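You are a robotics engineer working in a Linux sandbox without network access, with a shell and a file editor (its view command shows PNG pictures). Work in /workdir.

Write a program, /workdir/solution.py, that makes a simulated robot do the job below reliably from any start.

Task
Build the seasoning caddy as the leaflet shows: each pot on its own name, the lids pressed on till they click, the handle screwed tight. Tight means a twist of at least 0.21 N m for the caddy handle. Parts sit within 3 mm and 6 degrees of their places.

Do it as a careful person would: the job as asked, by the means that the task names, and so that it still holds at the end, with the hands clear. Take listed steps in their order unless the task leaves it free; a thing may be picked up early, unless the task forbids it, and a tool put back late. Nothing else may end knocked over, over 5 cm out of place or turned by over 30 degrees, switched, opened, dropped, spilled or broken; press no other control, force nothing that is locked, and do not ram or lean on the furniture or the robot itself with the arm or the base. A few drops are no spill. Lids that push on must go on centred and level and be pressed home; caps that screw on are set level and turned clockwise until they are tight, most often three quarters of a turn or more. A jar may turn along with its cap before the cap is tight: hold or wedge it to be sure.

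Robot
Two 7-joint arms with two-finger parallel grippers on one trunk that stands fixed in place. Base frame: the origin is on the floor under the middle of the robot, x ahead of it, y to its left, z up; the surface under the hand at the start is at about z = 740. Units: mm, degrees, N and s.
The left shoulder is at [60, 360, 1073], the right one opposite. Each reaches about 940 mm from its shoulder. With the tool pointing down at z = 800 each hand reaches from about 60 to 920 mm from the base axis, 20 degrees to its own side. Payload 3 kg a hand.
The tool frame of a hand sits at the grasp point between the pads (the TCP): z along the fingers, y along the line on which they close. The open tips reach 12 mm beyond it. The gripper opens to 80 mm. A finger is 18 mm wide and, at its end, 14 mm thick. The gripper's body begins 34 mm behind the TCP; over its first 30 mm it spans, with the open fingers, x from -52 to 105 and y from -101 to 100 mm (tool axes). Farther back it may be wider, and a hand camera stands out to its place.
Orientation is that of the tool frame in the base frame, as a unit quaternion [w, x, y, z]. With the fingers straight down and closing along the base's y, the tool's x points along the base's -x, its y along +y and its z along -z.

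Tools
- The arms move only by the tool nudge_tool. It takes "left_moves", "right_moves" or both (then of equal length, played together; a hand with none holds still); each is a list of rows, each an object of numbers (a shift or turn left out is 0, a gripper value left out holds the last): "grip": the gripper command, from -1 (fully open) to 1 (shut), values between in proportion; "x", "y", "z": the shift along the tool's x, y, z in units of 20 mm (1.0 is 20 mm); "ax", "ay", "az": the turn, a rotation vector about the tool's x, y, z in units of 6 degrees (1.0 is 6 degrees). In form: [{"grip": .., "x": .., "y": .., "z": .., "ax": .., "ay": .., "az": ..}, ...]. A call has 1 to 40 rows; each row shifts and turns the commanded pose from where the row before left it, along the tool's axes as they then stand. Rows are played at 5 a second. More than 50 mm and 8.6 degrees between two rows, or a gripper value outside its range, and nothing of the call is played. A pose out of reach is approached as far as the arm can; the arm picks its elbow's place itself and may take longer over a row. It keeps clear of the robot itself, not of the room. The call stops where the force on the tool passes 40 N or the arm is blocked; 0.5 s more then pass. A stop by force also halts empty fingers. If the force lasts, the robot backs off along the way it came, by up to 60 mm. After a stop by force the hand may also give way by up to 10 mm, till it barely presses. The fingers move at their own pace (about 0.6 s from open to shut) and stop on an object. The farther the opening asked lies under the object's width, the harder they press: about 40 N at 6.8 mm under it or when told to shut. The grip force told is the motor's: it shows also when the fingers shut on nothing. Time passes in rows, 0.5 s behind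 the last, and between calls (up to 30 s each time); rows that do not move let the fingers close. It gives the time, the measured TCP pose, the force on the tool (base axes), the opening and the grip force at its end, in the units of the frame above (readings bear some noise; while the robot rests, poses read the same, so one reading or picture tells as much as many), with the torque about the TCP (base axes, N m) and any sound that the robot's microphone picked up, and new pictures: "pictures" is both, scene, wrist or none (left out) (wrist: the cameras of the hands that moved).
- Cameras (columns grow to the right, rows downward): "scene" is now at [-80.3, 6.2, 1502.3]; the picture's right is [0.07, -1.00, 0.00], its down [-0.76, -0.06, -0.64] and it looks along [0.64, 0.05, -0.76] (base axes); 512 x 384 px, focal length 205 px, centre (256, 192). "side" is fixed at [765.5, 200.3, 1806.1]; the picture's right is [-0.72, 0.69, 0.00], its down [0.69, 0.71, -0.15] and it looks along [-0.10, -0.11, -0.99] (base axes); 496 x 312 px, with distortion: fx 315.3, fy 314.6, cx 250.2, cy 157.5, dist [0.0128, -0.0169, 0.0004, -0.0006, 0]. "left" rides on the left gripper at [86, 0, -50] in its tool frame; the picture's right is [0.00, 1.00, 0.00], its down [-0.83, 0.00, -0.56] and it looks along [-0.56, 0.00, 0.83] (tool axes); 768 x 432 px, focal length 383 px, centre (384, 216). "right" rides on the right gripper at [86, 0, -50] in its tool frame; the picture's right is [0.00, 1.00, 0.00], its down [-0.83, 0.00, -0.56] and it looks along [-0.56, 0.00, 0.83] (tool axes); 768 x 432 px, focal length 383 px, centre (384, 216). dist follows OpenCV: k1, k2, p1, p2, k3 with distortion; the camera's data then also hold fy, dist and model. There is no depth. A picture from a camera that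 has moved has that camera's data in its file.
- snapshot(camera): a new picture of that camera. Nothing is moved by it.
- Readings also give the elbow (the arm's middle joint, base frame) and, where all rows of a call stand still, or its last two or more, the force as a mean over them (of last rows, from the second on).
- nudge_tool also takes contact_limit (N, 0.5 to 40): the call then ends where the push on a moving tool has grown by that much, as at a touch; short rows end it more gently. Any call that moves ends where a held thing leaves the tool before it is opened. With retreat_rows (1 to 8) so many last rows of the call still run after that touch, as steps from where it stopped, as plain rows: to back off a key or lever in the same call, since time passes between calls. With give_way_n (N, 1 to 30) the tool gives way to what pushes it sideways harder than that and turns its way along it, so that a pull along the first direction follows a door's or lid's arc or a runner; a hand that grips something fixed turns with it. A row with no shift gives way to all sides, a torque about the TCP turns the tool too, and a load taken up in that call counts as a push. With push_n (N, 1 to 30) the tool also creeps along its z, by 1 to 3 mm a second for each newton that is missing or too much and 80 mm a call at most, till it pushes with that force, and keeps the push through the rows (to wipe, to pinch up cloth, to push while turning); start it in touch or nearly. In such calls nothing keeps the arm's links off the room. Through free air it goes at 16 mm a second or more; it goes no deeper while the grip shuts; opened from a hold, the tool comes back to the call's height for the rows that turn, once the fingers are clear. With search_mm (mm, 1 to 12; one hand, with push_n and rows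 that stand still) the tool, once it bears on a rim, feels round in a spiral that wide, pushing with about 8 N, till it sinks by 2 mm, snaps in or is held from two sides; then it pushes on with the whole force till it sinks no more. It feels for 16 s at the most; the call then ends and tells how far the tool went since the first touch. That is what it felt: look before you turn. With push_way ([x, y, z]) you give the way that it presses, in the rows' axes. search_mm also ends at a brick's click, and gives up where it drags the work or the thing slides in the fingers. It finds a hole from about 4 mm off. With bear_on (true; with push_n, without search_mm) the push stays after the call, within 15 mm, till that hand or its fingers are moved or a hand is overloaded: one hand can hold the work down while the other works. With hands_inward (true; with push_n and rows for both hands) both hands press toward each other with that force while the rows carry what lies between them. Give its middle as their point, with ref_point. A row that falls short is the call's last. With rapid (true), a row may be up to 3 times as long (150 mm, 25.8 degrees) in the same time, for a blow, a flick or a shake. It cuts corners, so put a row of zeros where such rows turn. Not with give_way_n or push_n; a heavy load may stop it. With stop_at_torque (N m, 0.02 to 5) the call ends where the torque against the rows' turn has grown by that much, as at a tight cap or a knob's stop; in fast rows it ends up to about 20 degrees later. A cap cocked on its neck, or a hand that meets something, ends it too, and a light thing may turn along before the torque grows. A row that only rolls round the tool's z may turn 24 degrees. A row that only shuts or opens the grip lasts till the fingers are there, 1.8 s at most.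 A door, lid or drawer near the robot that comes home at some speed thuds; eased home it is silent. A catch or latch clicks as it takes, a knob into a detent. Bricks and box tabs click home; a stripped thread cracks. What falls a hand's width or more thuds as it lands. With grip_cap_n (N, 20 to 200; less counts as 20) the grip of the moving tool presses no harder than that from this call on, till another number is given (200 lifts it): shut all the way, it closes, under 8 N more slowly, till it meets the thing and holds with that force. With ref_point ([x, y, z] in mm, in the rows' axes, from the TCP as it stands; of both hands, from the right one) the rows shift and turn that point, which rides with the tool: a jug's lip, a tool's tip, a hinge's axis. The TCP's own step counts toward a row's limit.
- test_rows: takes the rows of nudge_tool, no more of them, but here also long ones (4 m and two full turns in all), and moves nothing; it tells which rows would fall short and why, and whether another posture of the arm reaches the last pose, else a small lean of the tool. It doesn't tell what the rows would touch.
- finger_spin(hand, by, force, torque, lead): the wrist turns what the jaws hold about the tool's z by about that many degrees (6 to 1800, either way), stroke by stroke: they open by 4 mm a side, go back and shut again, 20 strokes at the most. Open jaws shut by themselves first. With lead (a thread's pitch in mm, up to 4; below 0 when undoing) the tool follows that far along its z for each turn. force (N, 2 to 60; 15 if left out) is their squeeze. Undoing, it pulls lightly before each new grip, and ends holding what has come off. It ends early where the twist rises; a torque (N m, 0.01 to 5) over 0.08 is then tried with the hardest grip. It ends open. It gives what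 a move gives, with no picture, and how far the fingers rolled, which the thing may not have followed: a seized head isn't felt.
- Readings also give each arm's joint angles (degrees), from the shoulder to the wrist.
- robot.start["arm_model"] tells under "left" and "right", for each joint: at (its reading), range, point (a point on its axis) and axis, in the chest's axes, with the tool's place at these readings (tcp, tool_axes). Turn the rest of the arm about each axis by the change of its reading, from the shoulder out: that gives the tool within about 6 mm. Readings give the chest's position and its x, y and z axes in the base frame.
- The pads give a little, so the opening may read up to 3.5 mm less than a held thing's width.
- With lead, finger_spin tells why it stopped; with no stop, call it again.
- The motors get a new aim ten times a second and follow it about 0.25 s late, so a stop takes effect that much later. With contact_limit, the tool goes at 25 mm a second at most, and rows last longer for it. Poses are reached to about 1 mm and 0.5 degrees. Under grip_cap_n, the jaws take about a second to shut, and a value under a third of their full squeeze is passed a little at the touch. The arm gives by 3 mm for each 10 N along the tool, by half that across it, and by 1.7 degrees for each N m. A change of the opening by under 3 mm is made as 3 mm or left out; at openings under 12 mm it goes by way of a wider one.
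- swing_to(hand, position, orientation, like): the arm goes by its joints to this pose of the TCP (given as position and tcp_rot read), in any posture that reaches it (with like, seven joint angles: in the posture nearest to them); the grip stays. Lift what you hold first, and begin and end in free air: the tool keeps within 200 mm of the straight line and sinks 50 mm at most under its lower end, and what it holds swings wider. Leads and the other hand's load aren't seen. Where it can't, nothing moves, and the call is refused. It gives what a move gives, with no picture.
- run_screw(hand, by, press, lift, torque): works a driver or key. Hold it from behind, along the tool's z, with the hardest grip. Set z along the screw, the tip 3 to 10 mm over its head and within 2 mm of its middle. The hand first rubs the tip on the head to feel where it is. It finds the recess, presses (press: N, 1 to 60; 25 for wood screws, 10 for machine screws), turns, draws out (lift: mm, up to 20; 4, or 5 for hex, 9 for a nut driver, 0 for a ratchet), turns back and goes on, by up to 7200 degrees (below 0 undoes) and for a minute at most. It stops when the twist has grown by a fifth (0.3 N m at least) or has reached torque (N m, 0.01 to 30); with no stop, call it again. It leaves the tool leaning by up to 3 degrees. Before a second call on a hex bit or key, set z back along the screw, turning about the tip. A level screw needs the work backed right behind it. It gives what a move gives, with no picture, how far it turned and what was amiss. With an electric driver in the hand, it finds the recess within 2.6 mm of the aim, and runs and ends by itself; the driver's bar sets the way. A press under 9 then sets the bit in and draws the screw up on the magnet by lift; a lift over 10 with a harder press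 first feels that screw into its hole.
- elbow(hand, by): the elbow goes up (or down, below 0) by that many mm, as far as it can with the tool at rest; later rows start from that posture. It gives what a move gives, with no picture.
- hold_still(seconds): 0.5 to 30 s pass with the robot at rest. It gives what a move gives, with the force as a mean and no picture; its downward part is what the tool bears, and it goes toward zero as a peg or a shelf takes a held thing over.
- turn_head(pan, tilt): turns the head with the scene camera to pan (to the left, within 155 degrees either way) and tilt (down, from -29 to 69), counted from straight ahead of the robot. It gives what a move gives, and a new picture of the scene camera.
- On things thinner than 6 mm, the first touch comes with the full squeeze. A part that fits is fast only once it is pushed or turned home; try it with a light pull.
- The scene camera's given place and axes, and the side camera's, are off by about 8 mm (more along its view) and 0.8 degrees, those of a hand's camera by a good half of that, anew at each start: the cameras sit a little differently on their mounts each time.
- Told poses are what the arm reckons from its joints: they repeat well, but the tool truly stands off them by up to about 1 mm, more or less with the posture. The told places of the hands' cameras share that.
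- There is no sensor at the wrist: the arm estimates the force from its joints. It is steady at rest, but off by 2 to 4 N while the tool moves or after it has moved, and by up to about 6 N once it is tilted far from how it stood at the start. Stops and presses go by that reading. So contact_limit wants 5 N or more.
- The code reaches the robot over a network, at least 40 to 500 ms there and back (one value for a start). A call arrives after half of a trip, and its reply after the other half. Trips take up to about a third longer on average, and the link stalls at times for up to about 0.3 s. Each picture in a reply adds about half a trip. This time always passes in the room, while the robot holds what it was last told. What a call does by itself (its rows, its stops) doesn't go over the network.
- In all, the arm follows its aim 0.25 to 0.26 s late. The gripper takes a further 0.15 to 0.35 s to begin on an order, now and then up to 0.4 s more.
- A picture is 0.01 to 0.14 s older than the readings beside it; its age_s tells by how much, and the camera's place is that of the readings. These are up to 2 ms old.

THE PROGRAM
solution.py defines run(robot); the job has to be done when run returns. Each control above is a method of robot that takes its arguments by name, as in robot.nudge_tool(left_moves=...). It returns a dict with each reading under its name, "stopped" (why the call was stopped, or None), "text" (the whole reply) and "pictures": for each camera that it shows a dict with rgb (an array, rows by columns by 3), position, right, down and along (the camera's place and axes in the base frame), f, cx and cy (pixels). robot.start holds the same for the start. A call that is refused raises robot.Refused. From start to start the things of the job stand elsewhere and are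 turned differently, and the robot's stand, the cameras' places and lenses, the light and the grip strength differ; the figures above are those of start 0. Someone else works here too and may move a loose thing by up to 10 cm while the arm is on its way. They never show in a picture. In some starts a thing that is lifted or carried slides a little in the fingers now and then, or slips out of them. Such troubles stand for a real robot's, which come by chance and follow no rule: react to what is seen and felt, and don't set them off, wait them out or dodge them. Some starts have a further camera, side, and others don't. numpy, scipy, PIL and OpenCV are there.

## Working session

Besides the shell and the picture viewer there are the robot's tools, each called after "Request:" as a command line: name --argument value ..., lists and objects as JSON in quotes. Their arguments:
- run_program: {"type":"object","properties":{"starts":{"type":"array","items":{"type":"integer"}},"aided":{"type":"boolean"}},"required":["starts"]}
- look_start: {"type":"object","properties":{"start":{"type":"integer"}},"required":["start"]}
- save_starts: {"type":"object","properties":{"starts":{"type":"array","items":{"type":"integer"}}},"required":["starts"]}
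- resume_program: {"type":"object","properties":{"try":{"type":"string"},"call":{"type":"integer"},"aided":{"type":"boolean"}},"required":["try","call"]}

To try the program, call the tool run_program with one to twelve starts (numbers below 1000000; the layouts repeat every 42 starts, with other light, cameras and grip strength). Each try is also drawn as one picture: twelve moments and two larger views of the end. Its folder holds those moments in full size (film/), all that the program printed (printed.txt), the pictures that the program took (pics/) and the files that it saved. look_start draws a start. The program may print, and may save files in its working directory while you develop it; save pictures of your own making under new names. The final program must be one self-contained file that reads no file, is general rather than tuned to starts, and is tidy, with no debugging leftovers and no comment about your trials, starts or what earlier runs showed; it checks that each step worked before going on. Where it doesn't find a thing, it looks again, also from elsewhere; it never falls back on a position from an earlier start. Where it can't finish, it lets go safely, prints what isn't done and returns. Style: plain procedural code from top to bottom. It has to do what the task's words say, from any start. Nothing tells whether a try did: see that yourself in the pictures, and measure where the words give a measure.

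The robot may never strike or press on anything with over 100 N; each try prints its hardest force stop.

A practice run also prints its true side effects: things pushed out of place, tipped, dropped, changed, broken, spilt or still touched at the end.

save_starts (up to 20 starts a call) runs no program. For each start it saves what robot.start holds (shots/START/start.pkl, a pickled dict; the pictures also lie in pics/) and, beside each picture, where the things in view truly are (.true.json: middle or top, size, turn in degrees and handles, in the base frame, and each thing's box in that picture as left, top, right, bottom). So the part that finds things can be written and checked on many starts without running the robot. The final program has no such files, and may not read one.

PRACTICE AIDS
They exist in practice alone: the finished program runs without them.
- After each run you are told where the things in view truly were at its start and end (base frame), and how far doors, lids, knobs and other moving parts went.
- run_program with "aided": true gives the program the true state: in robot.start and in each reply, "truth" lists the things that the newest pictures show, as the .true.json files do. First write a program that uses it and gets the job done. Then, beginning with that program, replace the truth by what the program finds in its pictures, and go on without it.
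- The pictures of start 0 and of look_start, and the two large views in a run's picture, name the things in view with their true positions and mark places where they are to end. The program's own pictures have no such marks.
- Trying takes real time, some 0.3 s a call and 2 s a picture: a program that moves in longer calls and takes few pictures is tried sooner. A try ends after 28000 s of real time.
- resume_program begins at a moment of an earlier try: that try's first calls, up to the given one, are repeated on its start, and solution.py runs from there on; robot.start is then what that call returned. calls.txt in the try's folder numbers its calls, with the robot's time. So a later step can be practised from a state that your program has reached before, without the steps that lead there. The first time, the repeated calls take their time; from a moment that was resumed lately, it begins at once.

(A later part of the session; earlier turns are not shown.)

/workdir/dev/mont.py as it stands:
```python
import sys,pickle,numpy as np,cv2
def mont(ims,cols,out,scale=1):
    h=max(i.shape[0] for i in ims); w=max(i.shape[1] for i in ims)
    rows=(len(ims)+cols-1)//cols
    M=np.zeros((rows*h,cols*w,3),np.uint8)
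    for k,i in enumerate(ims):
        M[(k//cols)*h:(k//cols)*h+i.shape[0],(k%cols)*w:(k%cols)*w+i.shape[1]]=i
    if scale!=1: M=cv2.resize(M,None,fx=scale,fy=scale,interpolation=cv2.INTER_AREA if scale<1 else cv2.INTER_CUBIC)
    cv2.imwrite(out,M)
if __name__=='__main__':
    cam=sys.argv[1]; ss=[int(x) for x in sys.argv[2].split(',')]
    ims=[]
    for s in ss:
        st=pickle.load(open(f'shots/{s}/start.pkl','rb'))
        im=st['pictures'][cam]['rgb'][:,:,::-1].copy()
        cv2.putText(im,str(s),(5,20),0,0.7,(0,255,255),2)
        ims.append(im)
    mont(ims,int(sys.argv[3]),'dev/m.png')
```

View /workdir/dev/m1.png

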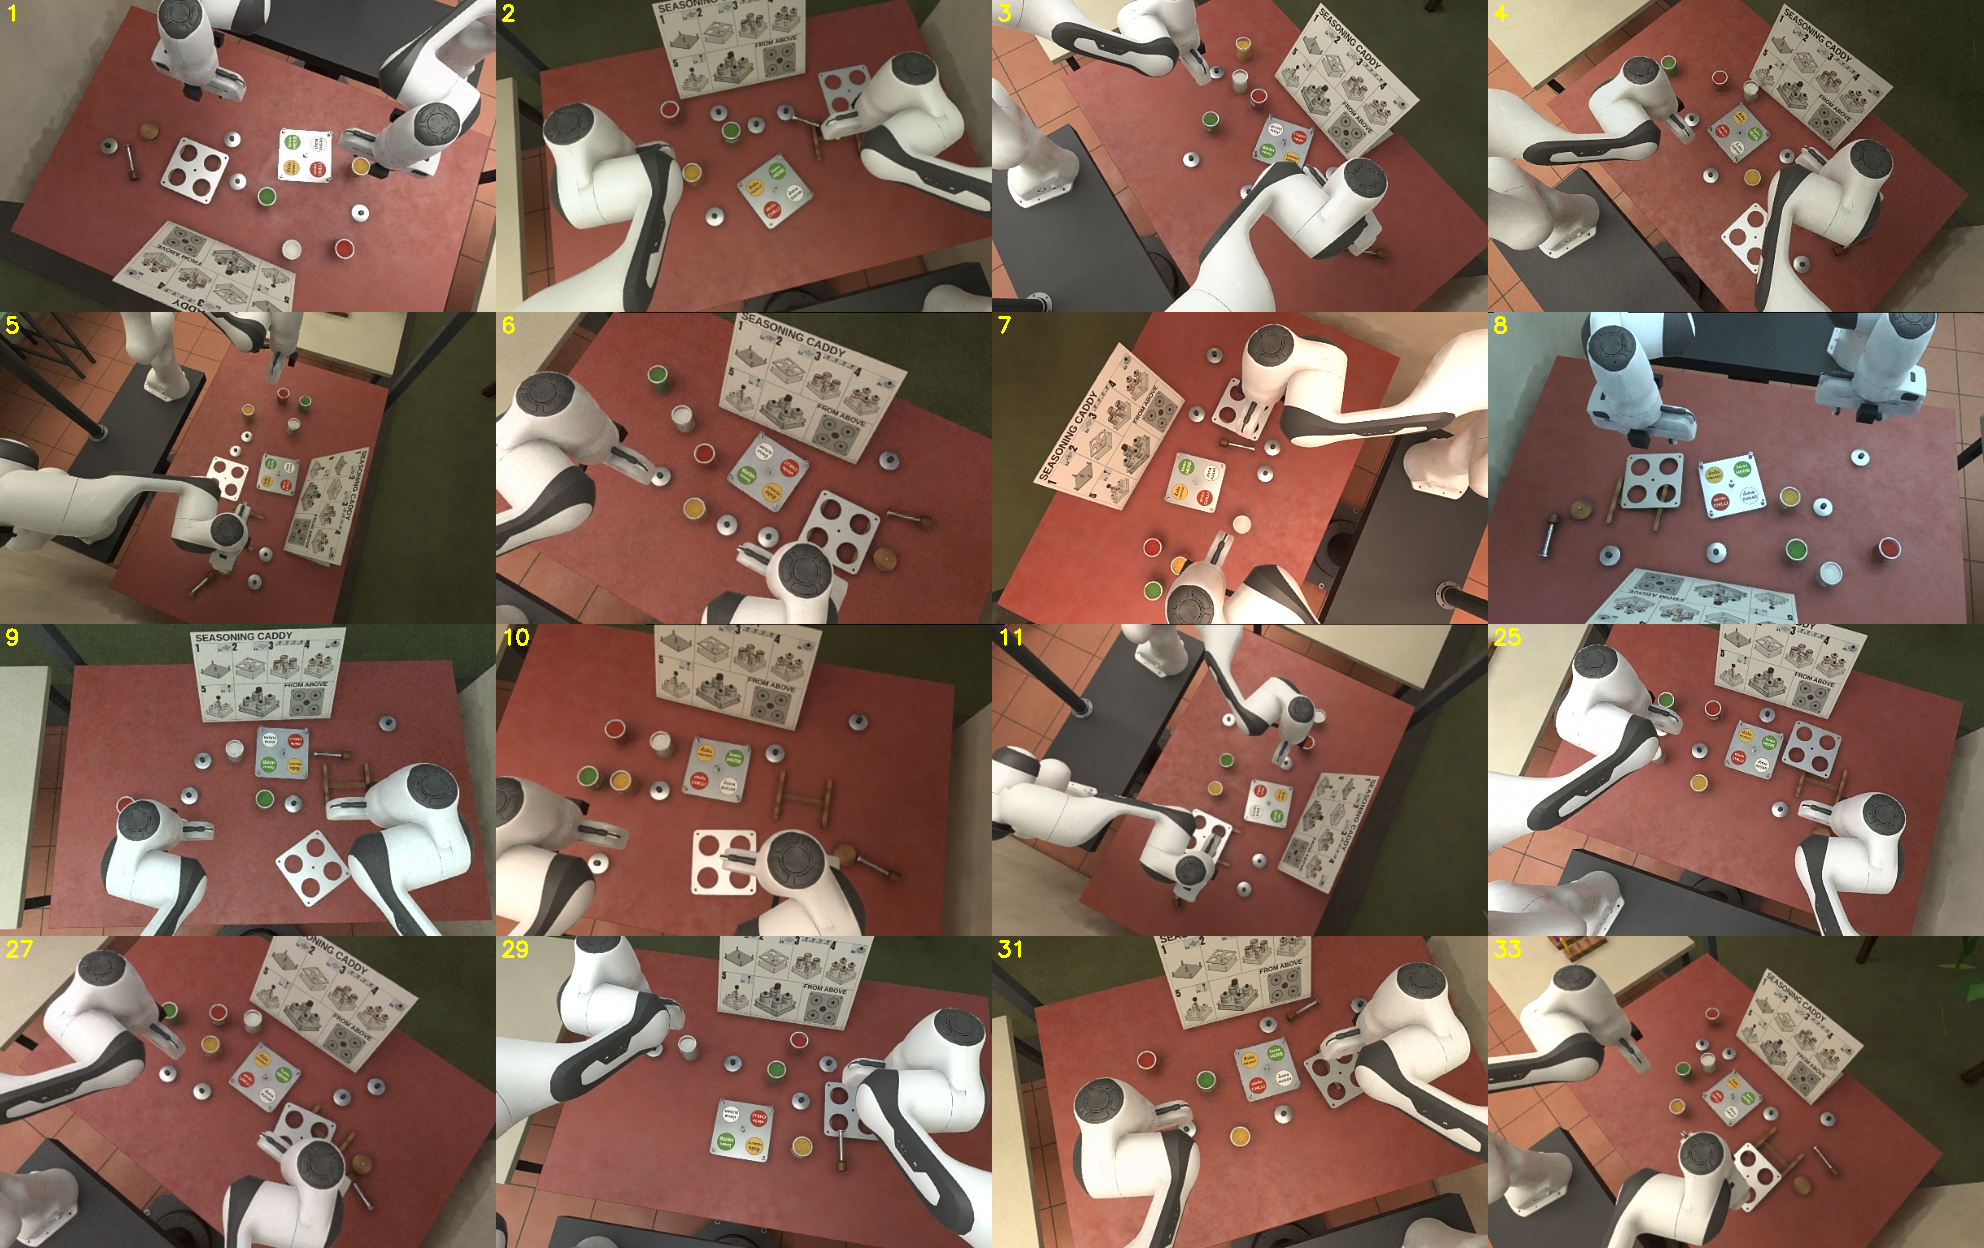

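View /workdir/dev/m.png

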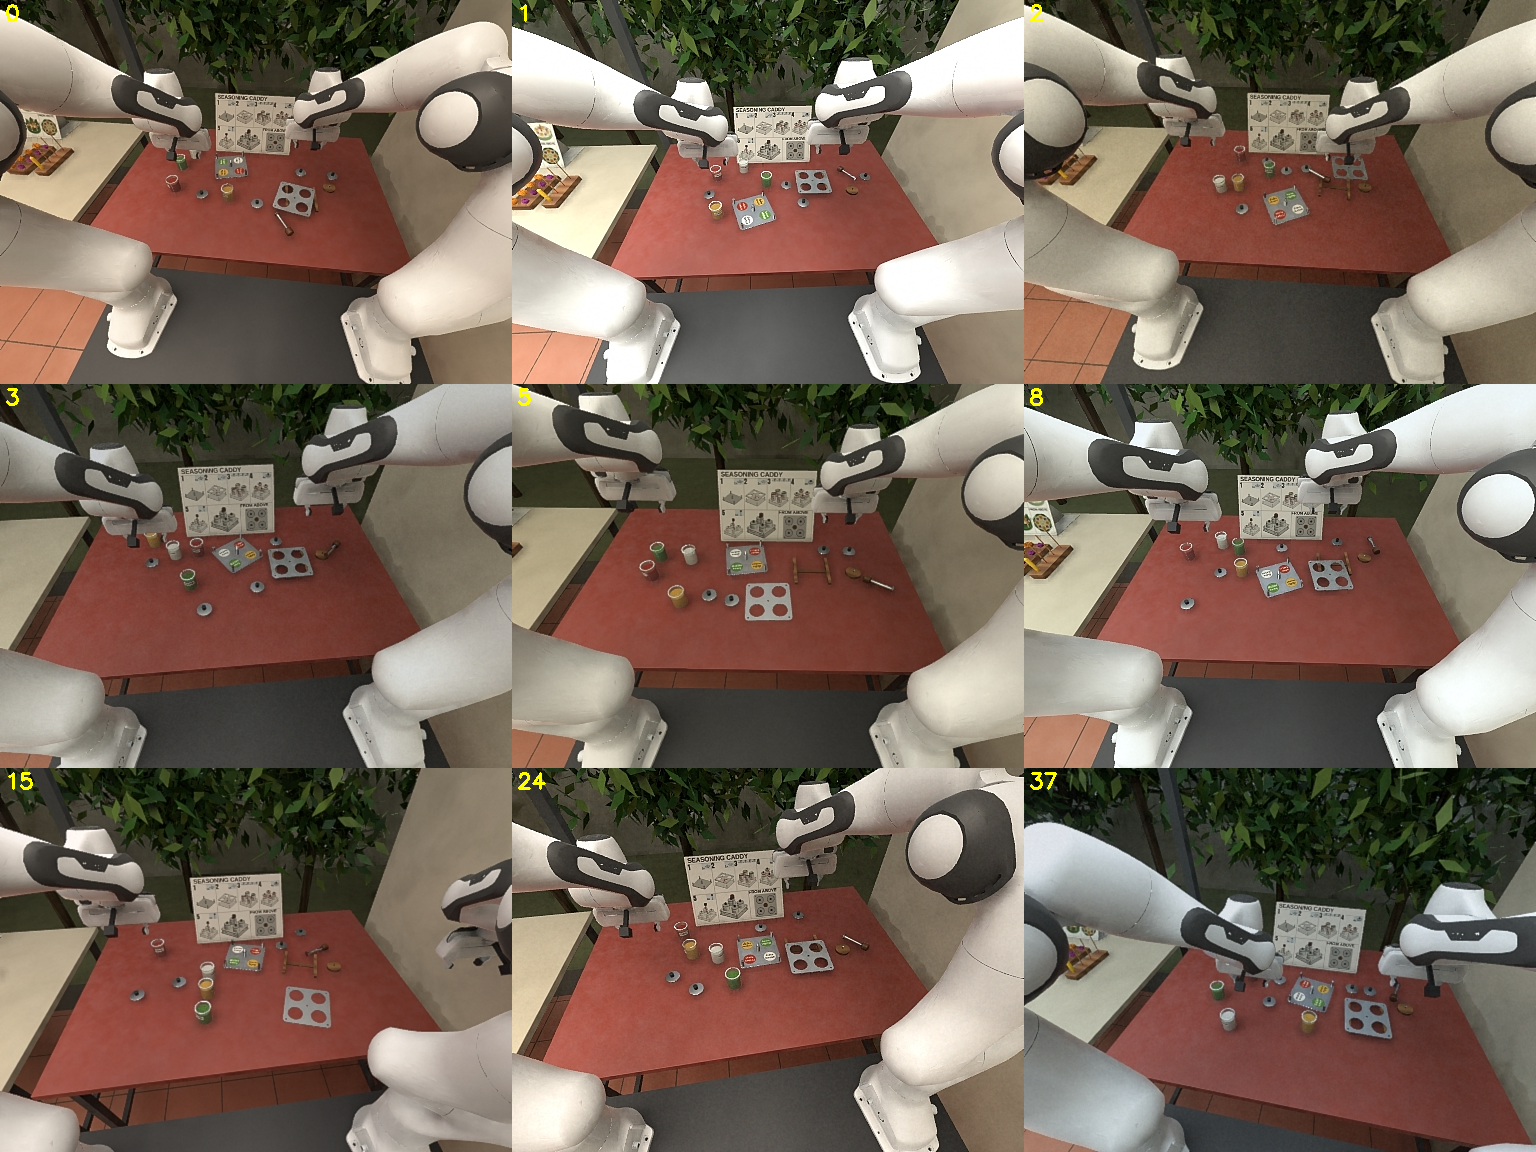

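```bash
cd /workdir; cat > dev/lib0.py <<'E'
import numpy as np, cv2, pickle, json
from scipy.spatial.transform import Rotation as Rot
S={}
def Rz(a): return Rot.from_euler('z',a,degrees=True).as_matrix()
def Ry(a): return Rot.from_euler('y',a,degrees=True).as_matrix()
def Rx(a): return Rot.from_euler('x',a,degrees=True).as_matrix()
DOWN=np.diag([-1.,1,-1])
def ori(yaw=0,pitch=0,roll=0): return Rz(yaw)@Ry(-pitch)@Rx(roll)@DOWN
def pose(h):
    r=S['r']; q=r[h+'_tcp_rot']
    return np.array(r[h+'_position'],float), Rot.from_quat([q[1],q[2],q[3],q[0]]).as_matrix()
def rows_to(p0,R0,p1,R1,step=40,turn=8,grip=None):
    rv=Rot.from_matrix(R0.T@R1).as_rotvec(degrees=True)
    n=int(max(1,np.ceil(np.linalg.norm(p1-p0)/step),np.ceil(np.linalg.norm(rv)/turn)))
    rows=[];R=R0
    for i in range(n):
        d=R.T@(p1-p0)/n/20; a=rv/n/6
        row=dict(x=d[0],y=d[1],z=d[2],ax=a[0],ay=a[1],az=a[2])
        row={k:float(v) for k,v in row.items()}
        if grip is not None: row['grip']=grip
        rows.append(row); R=R@Rot.from_rotvec(rv/n,degrees=True).as_matrix()
    return rows
def nudge(h,rows,**k):
    r=S['robot'].nudge_tool(**{h+'_moves':rows},**k); S['r']=r; return r
def move(h,p,R=None,grip=None,step=40,turn=8,**k):
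    p0,R0=pose(h); R=R0 if R is None else R; p=np.array(p,float)
    rows=rows_to(p0,R0,p,R,step,turn,grip)
    while rows:
        r=nudge(h,rows[:40],**k); rows=rows[40:]
        if r['stopped']: break
    p1,R1=pose(h)
    print('move',h,np.round(p,1),'err',np.round(p1-p,1),np.round(np.degrees(Rot.from_matrix(R.T@R1).magnitude()),2),r['stopped'],'F',r[h+'_contact_force'],'gap',r[h+'_finger_gap'],r[h+'_finger_force'],'J',r[h+'_joint angles'])
    return r
def snap(c,name=None):
    r=S['robot'].snapshot(camera=c)
    return r['pictures'][c]
def init(robot):
    S['robot']=robot; S['r']=robot.start
def cam_pose(c,R):
    return np.array(c,float)-R@np.array([86,0,-50.])
E
cat dev/lib0.py > solution.py; cat >> solution.py <<'E'
def run(robot):
    init(robot)
    print(robot.start.keys()); print(robot.start['truth'])
    move('right',[500,-400,1050])
    R=ori(0,25)
    move('left',cam_pose([680,98,1040],R),R); r=robot.snapshot(camera='left'); print(r['text']); print(r.keys())
    for y,z in [(200,1020),(100,1020),(0,1020),(200,940),(30,940)]:
        move('left',cam_pose([770 if z>1000 else 735,y,z+15],R),R); snap('left')
    R=ori(0,-34)
    move('left',cam_pose([700,200,1050],R),R)
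    move('left',cam_pose([723,199,960],R),R); snap('left')
    R=ori(0,0)
    move('left',cam_pose([600,199,930],R),R); snap('left')
    move('left',cam_pose([450,175,930],R),R); snap('left')
    R=ori(0,25)
    move('left',cam_pose([370,240,900],R),R); snap('left')
    move('left',[500,400,1050],ori())
    R=ori(0,-34)
    move('right',cam_pose([530,-132,960],R),R); snap('right')
    move('right',cam_pose([387,-83,920],R),R); snap('right')
    R=ori(0,0)
    move('right',cam_pose([300,-83,880],R),R); snap('right')
    move('right',cam_pose([560,-300,880],R),R); snap('right')
    R=ori(-90,10)
    move('right',cam_pose([387,60,920],R),R); snap('right')
E
```

```text
(no output)
```

Request:
run_program --starts '[0]' --aided true

```text
start 0: the program ran to its end; ended at 46 s after 33 calls; force stops 0; side effects: none; picture: runs/004_start0/film.png
truly, at the start (base frame, mm): caddy base middle [723.0, 199.0, 766.0], turned 13.0 degrees; caddy well plate middle [530.0, -132.0, 755.0], turned -103.0 degrees; chilli seasoning pot middle [541.0, 440.0, 775.0], turned -150.0 degrees; sugar seasoning pot middle [791.0, 414.0, 775.0], turned 5.0 degrees; peanut seasoning pot middle [513.0, 175.0, 775.0], turned -124.0 degrees; herb seasoning pot middle [694.0, 454.0, 775.0], turned 140.0 degrees; seasoning pot lid middle [517.0, 303.0, 754.0], turned 15.0 degrees; seasoning pot lid middle [487.0, 38.0, 754.0], turned 6.0 degrees; seasoning pot lid middle [703.0, -332.0, 754.0], turned 89.0 degrees; seasoning pot lid middle [713.0, -170.0, 754.0], turned 39.0 degrees; caddy handle middle [387.0, -83.0, 754.0], turned 106.0 degrees; wooden plate rest middle [538.0, -164.0, 747.0], turned -89.0 degrees; wooden peg stand middle [620.0, -305.0, 751.0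], turned -90.0 degrees; caddy leaflet middle [947.0, 98.0, 873.0], turned -89.0 degrees
truly, at the end (base frame, mm): caddy base middle [723.0, 199.0, 766.0], turned 13.0 degrees; caddy well plate middle [530.0, -132.0, 755.0], turned -103.0 degrees; chilli seasoning pot middle [541.0, 440.0, 775.0], turned -150.0 degrees; sugar seasoning pot middle [791.0, 414.0, 775.0], turned 5.0 degrees; peanut seasoning pot middle [513.0, 175.0, 775.0], turned -124.0 degrees; herb seasoning pot middle [694.0, 454.0, 775.0], turned 140.0 degrees; seasoning pot lid middle [517.0, 303.0, 754.0], turned 15.0 degrees; seasoning pot lid middle [487.0, 38.0, 754.0], turned 6.0 degrees; seasoning pot lid middle [703.0, -332.0, 754.0], turned 89.0 degrees; seasoning pot lid middle [713.0, -170.0, 754.0], turned 39.0 degrees; caddy handle middle [387.0, -83.0, 754.0], turned 106.0 degrees; wooden plate rest middle [538.0, -164.0, 747.0], turned -89.0 degrees; wooden peg stand middle [620.0, -305.0, 751.0], turned -90.0 degrees
 gap 80.0 0.0 J [1.4, -17.1, -6.4, 140.3, -2.1, 56.7, -3.7]
move left [ 779.1   98.  1031. ] err [-0.4  0.2 -0.1] 0.39 None F [-0.7, -0.5, -1.4] gap 80.0 0.1 J [14.9, 30.1, 7.5, 89.6, -19.7, 38.7, 33.8]
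taken
dict_keys(['stopped', 'text', 'taken', 'truth', 'pictures'])
move left [ 869.1  200.  1026. ] err [-0.3  0.   1.8] 0.32 None F [-0.4, -0.5, -0.5] gap 80.0 0.1 J [6.3, 42.3, 8.0, 70.8, -14.7, 43.0, 19.6]
move left [ 869.1  100.  1026. ] err [ 0.8  1.4 -0. ] 0.61 None F [-0.7, -0.7, -2.6] gap 80.0 0.0 J [15.5, 50.3, 6.2, 56.6, -17.0, 50.3, 26.7]
move left [ 869.1    0.  1026. ] err [-1.5 30.8 -0.3] 0.17 None F [-0.4, 0.4, 0.0] gap 80.0 0.0 J [23.1, 64.8, 2.8, 30.4, -13.8, 62.3, 27.9]
move left [834.1 200.  946. ] err [1.  0.2 0.3] 0.12 None F [1.2, -0.8, -2.2] gap 80.0 0.0 J [12.2, 40.5, -0.3, 85.8, -9.5, 29.6, 19.4]
move left [834.1  30.  946. ] err [-0.5  0.6 -1.2] 0.4 None F [-0.2, -1.3, -1.9] gap 80.0 0.1 J [26.3, 52.5, -3.0, 64.2, -12.4, 41.4, 32.7]
move left [743.3 200.  960.5] err [ 26.  -48.5  -5.1] 17.45 None F [1.6, 0.2, -0.4] gap 80.0 0.0 J [13.6, 66.9, 5.3, 27.0, -0.1, 102.2, 16.0]
move left [766.3 199.  870.5] err [  2.5 -46.5  82.9] 17.09 None F [1.8, 0.7, -0.2] gap 80.0 0.1 J [13.6, 67.4, 5.2, 26.4, -0.1, 102.5, 15.9]
move left [686. 199. 880.] err [-0.1 -0.5  1.6] 0.23 None F [1.4, 0.0, -0.7] gap 80.0 0.1 J [10.6, 30.2, 4.2, 105.5, -3.2, 44.2, 16.5]
move left [536. 175. 880.] err [-0.6 -0.2 -0.2] 0.11 None F [1.0, 0.4, -1.3] gap 80.0 0.0 J [14.4, 11.9, 6.7, 135.5, -2.5, 32.7, 23.0]
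move left [469.1 240.  891. ] err [-0.4 -1.1 -0. ] 0.31 None F [-0.1, -1.4, -0.4] gap 80.0 0.2 J [13.5, -0.3, -7.4, 155.1, -81.2, 2.9, 86.9]
move left [ 500.  400. 1050.] err [ 1.1  0.5 -1. ] 0.56 None F [0.8, -1.5, -1.3] gap 80.0 0.1 J [31.3, -20.1, -35.1, 139.6, -12.9, 57.9, 4.6]
move right [ 573.3 -132.   870.5] err [-0.4 -0.7  1. ] 0.24 None F [1.9, 0.5, -2.5] gap 80.0 0.2 J [14.3, 35.7, 6.8, 95.9, 7.7, 80.5, 17.5]
move right [430.3 -83.  830.5] err [ 0.9  0.7 -0.6] 0.3 None F [1.4, 0.5, -2.2] gap 80.0 0.0 J [19.3, 25.6, 11.8, 122.0, 13.4, 63.6, 22.0]
move right [386. -83. 830.] err [-0.1  0.  -0.4] 0.34 None F [1.3, 1.5, 1.1] gap 80.0 0.0 J [31.6, 9.6, 7.9, 150.9, -5.0, 19.6, 44.3]
move right [ 646. -300.  830.] err [-0.2 -0.5 -1.4] 0.38 None F [0.8, 1.5, 0.3] gap 80.0 0.0 J [5.5, 28.3, 0.3, 118.5, -0.3, 33.5, 6.0]
move right [387.  -33.4 885.7] err [-0.2  1.   0.8] 0.36 None F [0.8, 1.1, 0.3] gap 80.0 0.0 J [121.8, 25.6, -72.9, 138.5, 26.0, 44.4, 118.5]
```

```bash
cd /workdir; ls runs/004_start0 runs/004_start0/pics; cat runs/004_start0/calls.txt | cut -c1-200 | head -20; head -c 1500 runs/004_start0/printed.txt
```

```text
runs/004_start0:
calls.txt
film
film.png
pics
printed.txt
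solution.py

runs/004_start0/pics:
000_left.json
000_left.png
000_right.json
000_right.png
000_scene.json
000_scene.png
000_side.json
000_side.png
004_left.json
004_left.png
006_left.json
006_left.png
008_left.json
008_left.png
011_left.json
011_left.png
013_left.json
013_left.png
015_left.json
015_left.png
019_left.json
019_left.png
022_left.json
022_left.png
024_left.json
024_left.png
026_left.json
026_left.png
030_right.json
030_right.png
033_right.json
033_right.png
035_right.json
035_right.png
038_right.json
038_right.png
040_right.json
040_right.png
1 2.3 s nudge_tool
2 5.0 s nudge_tool
3 5.3 s snapshot
4 7.1 s nudge_tool
5 7.5 s snapshot
6 9.0 s nudge_tool
7 9.3 s snapshot
8 11.2 s nudge_tool
9 11.5 s snapshot
10 13.8 s nudge_tool
11 14.2 s snapshot
12 16.1 s nudge_tool
13 16.5 s snapshot
14 18.8 s nudge_tool
15 19.8 s nudge_tool
16 20.1 s snapshot
17 22.4 s nudge_tool
18 22.7 s snapshot
19 24.5 s nudge_tool
20 24.8 s snapshot
dict_keys(['stopped', 'text', 'time_s', 'left_position', 'left_tcp_rot', 'left_contact_force', 'left_moment', 'left_finger_gap', 'left_finger_force', 'left_joint angles', 'left_elbow', 'right_position', 'right_tcp_rot', 'right_contact_force', 'right_moment', 'right_finger_gap', 'right_finger_force', 'right_joint angles', 'right_elbow', 'chest position', 'chest axes', 'head pan, tilt', 'truth', 'pictures', 'arm_model'])
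[{'name': 'caddy base', 'centre': [723.0, 199.0, 766.0], 'size': [168.0, 168.0, 52.0], 'yaw': 13.0, 'tilt': 0, 'foot_top_z': [740.0, 792.0]}, {'name': 'caddy well plate', 'centre': [530.0, -132.0, 755.0], 'size': [168.0, 168.0, 3.0], 'yaw': -103.0, 'tilt': 0, 'foot_top_z': [754.0, 757.0]}, {'name': 'chilli seasoning pot', 'centre': [541.0, 440.0, 775.0], 'size': [54.0, 54.0, 70.0], 'yaw': -150.0, 'tilt': 0, 'foot_top_z': [740.0, 810.0]}, {'name': 'sugar seasoning pot', 'centre': [791.0, 414.0, 775.0], 'size': [54.0, 54.0, 70.0], 'yaw': 5.0, 'tilt': 0, 'foot_top_z': [740.0, 810.0]}, {'name': 'peanut seasoning pot', 'centre': [513.0, 175.0, 775.0], 'size': [54.0, 54.0, 70.0], 'yaw': -124.0, 'tilt': 0, 'foot_top_z': [740.0, 810.0]}, {'name': 'herb seasoning pot', 'centre': [694.0, 454.0, 775.0], 'size': [54.0, 54.0, 70.0], 'yaw': 140.0, 'tilt': 0, 'foot_top_z': [740.0, 810.0]}, {'name': 'seasoning pot lid', 'centre': [517.0, 303.0, 754.0], 'size': [54.0, 54.0, 28.0], 'yaw': 15.0, 'tilt': 0, 'foot_top_z': [740.0, 768.0]}, {'name': 'seasoning pot lid', 'centre': [48
```

```bash
cd /workdir; cat > dev/mp.py <<'E'
import sys,cv2,glob
sys.path.insert(0,'/workdir/dev')
from mont import mont
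# usage: mp.py rundir cols scale [r] names...
d=sys.argv[1]; cols=int(sys.argv[2]); sc=float(sys.argv[3]); a=sys.argv[4:]
rot=a[0]=='r'
if rot: a=a[1:]
ims=[]
for n in a:
    for f in sorted(glob.glob(f'{d}/pics/{n}*.png')):
        im=cv2.imread(f)
        if rot: im=im[::-1,::-1].copy()
        cv2.putText(im,f.split('/')[-1][:-4],(5,20),0,0.6,(0,255,255),2)
        ims.append(im)
mont(ims,cols,'/workdir/dev/m.png',sc)
E
python3 dev/mp.py runs/004_start0 2 1.25 r 004 006 008 011 013 015; cp dev/m.png dev/m1.png;python3 dev/mp.py runs/004_start0 2 1.25 r 019 022 024 026 030 033 035 038 040
```

```text
(no output)
```

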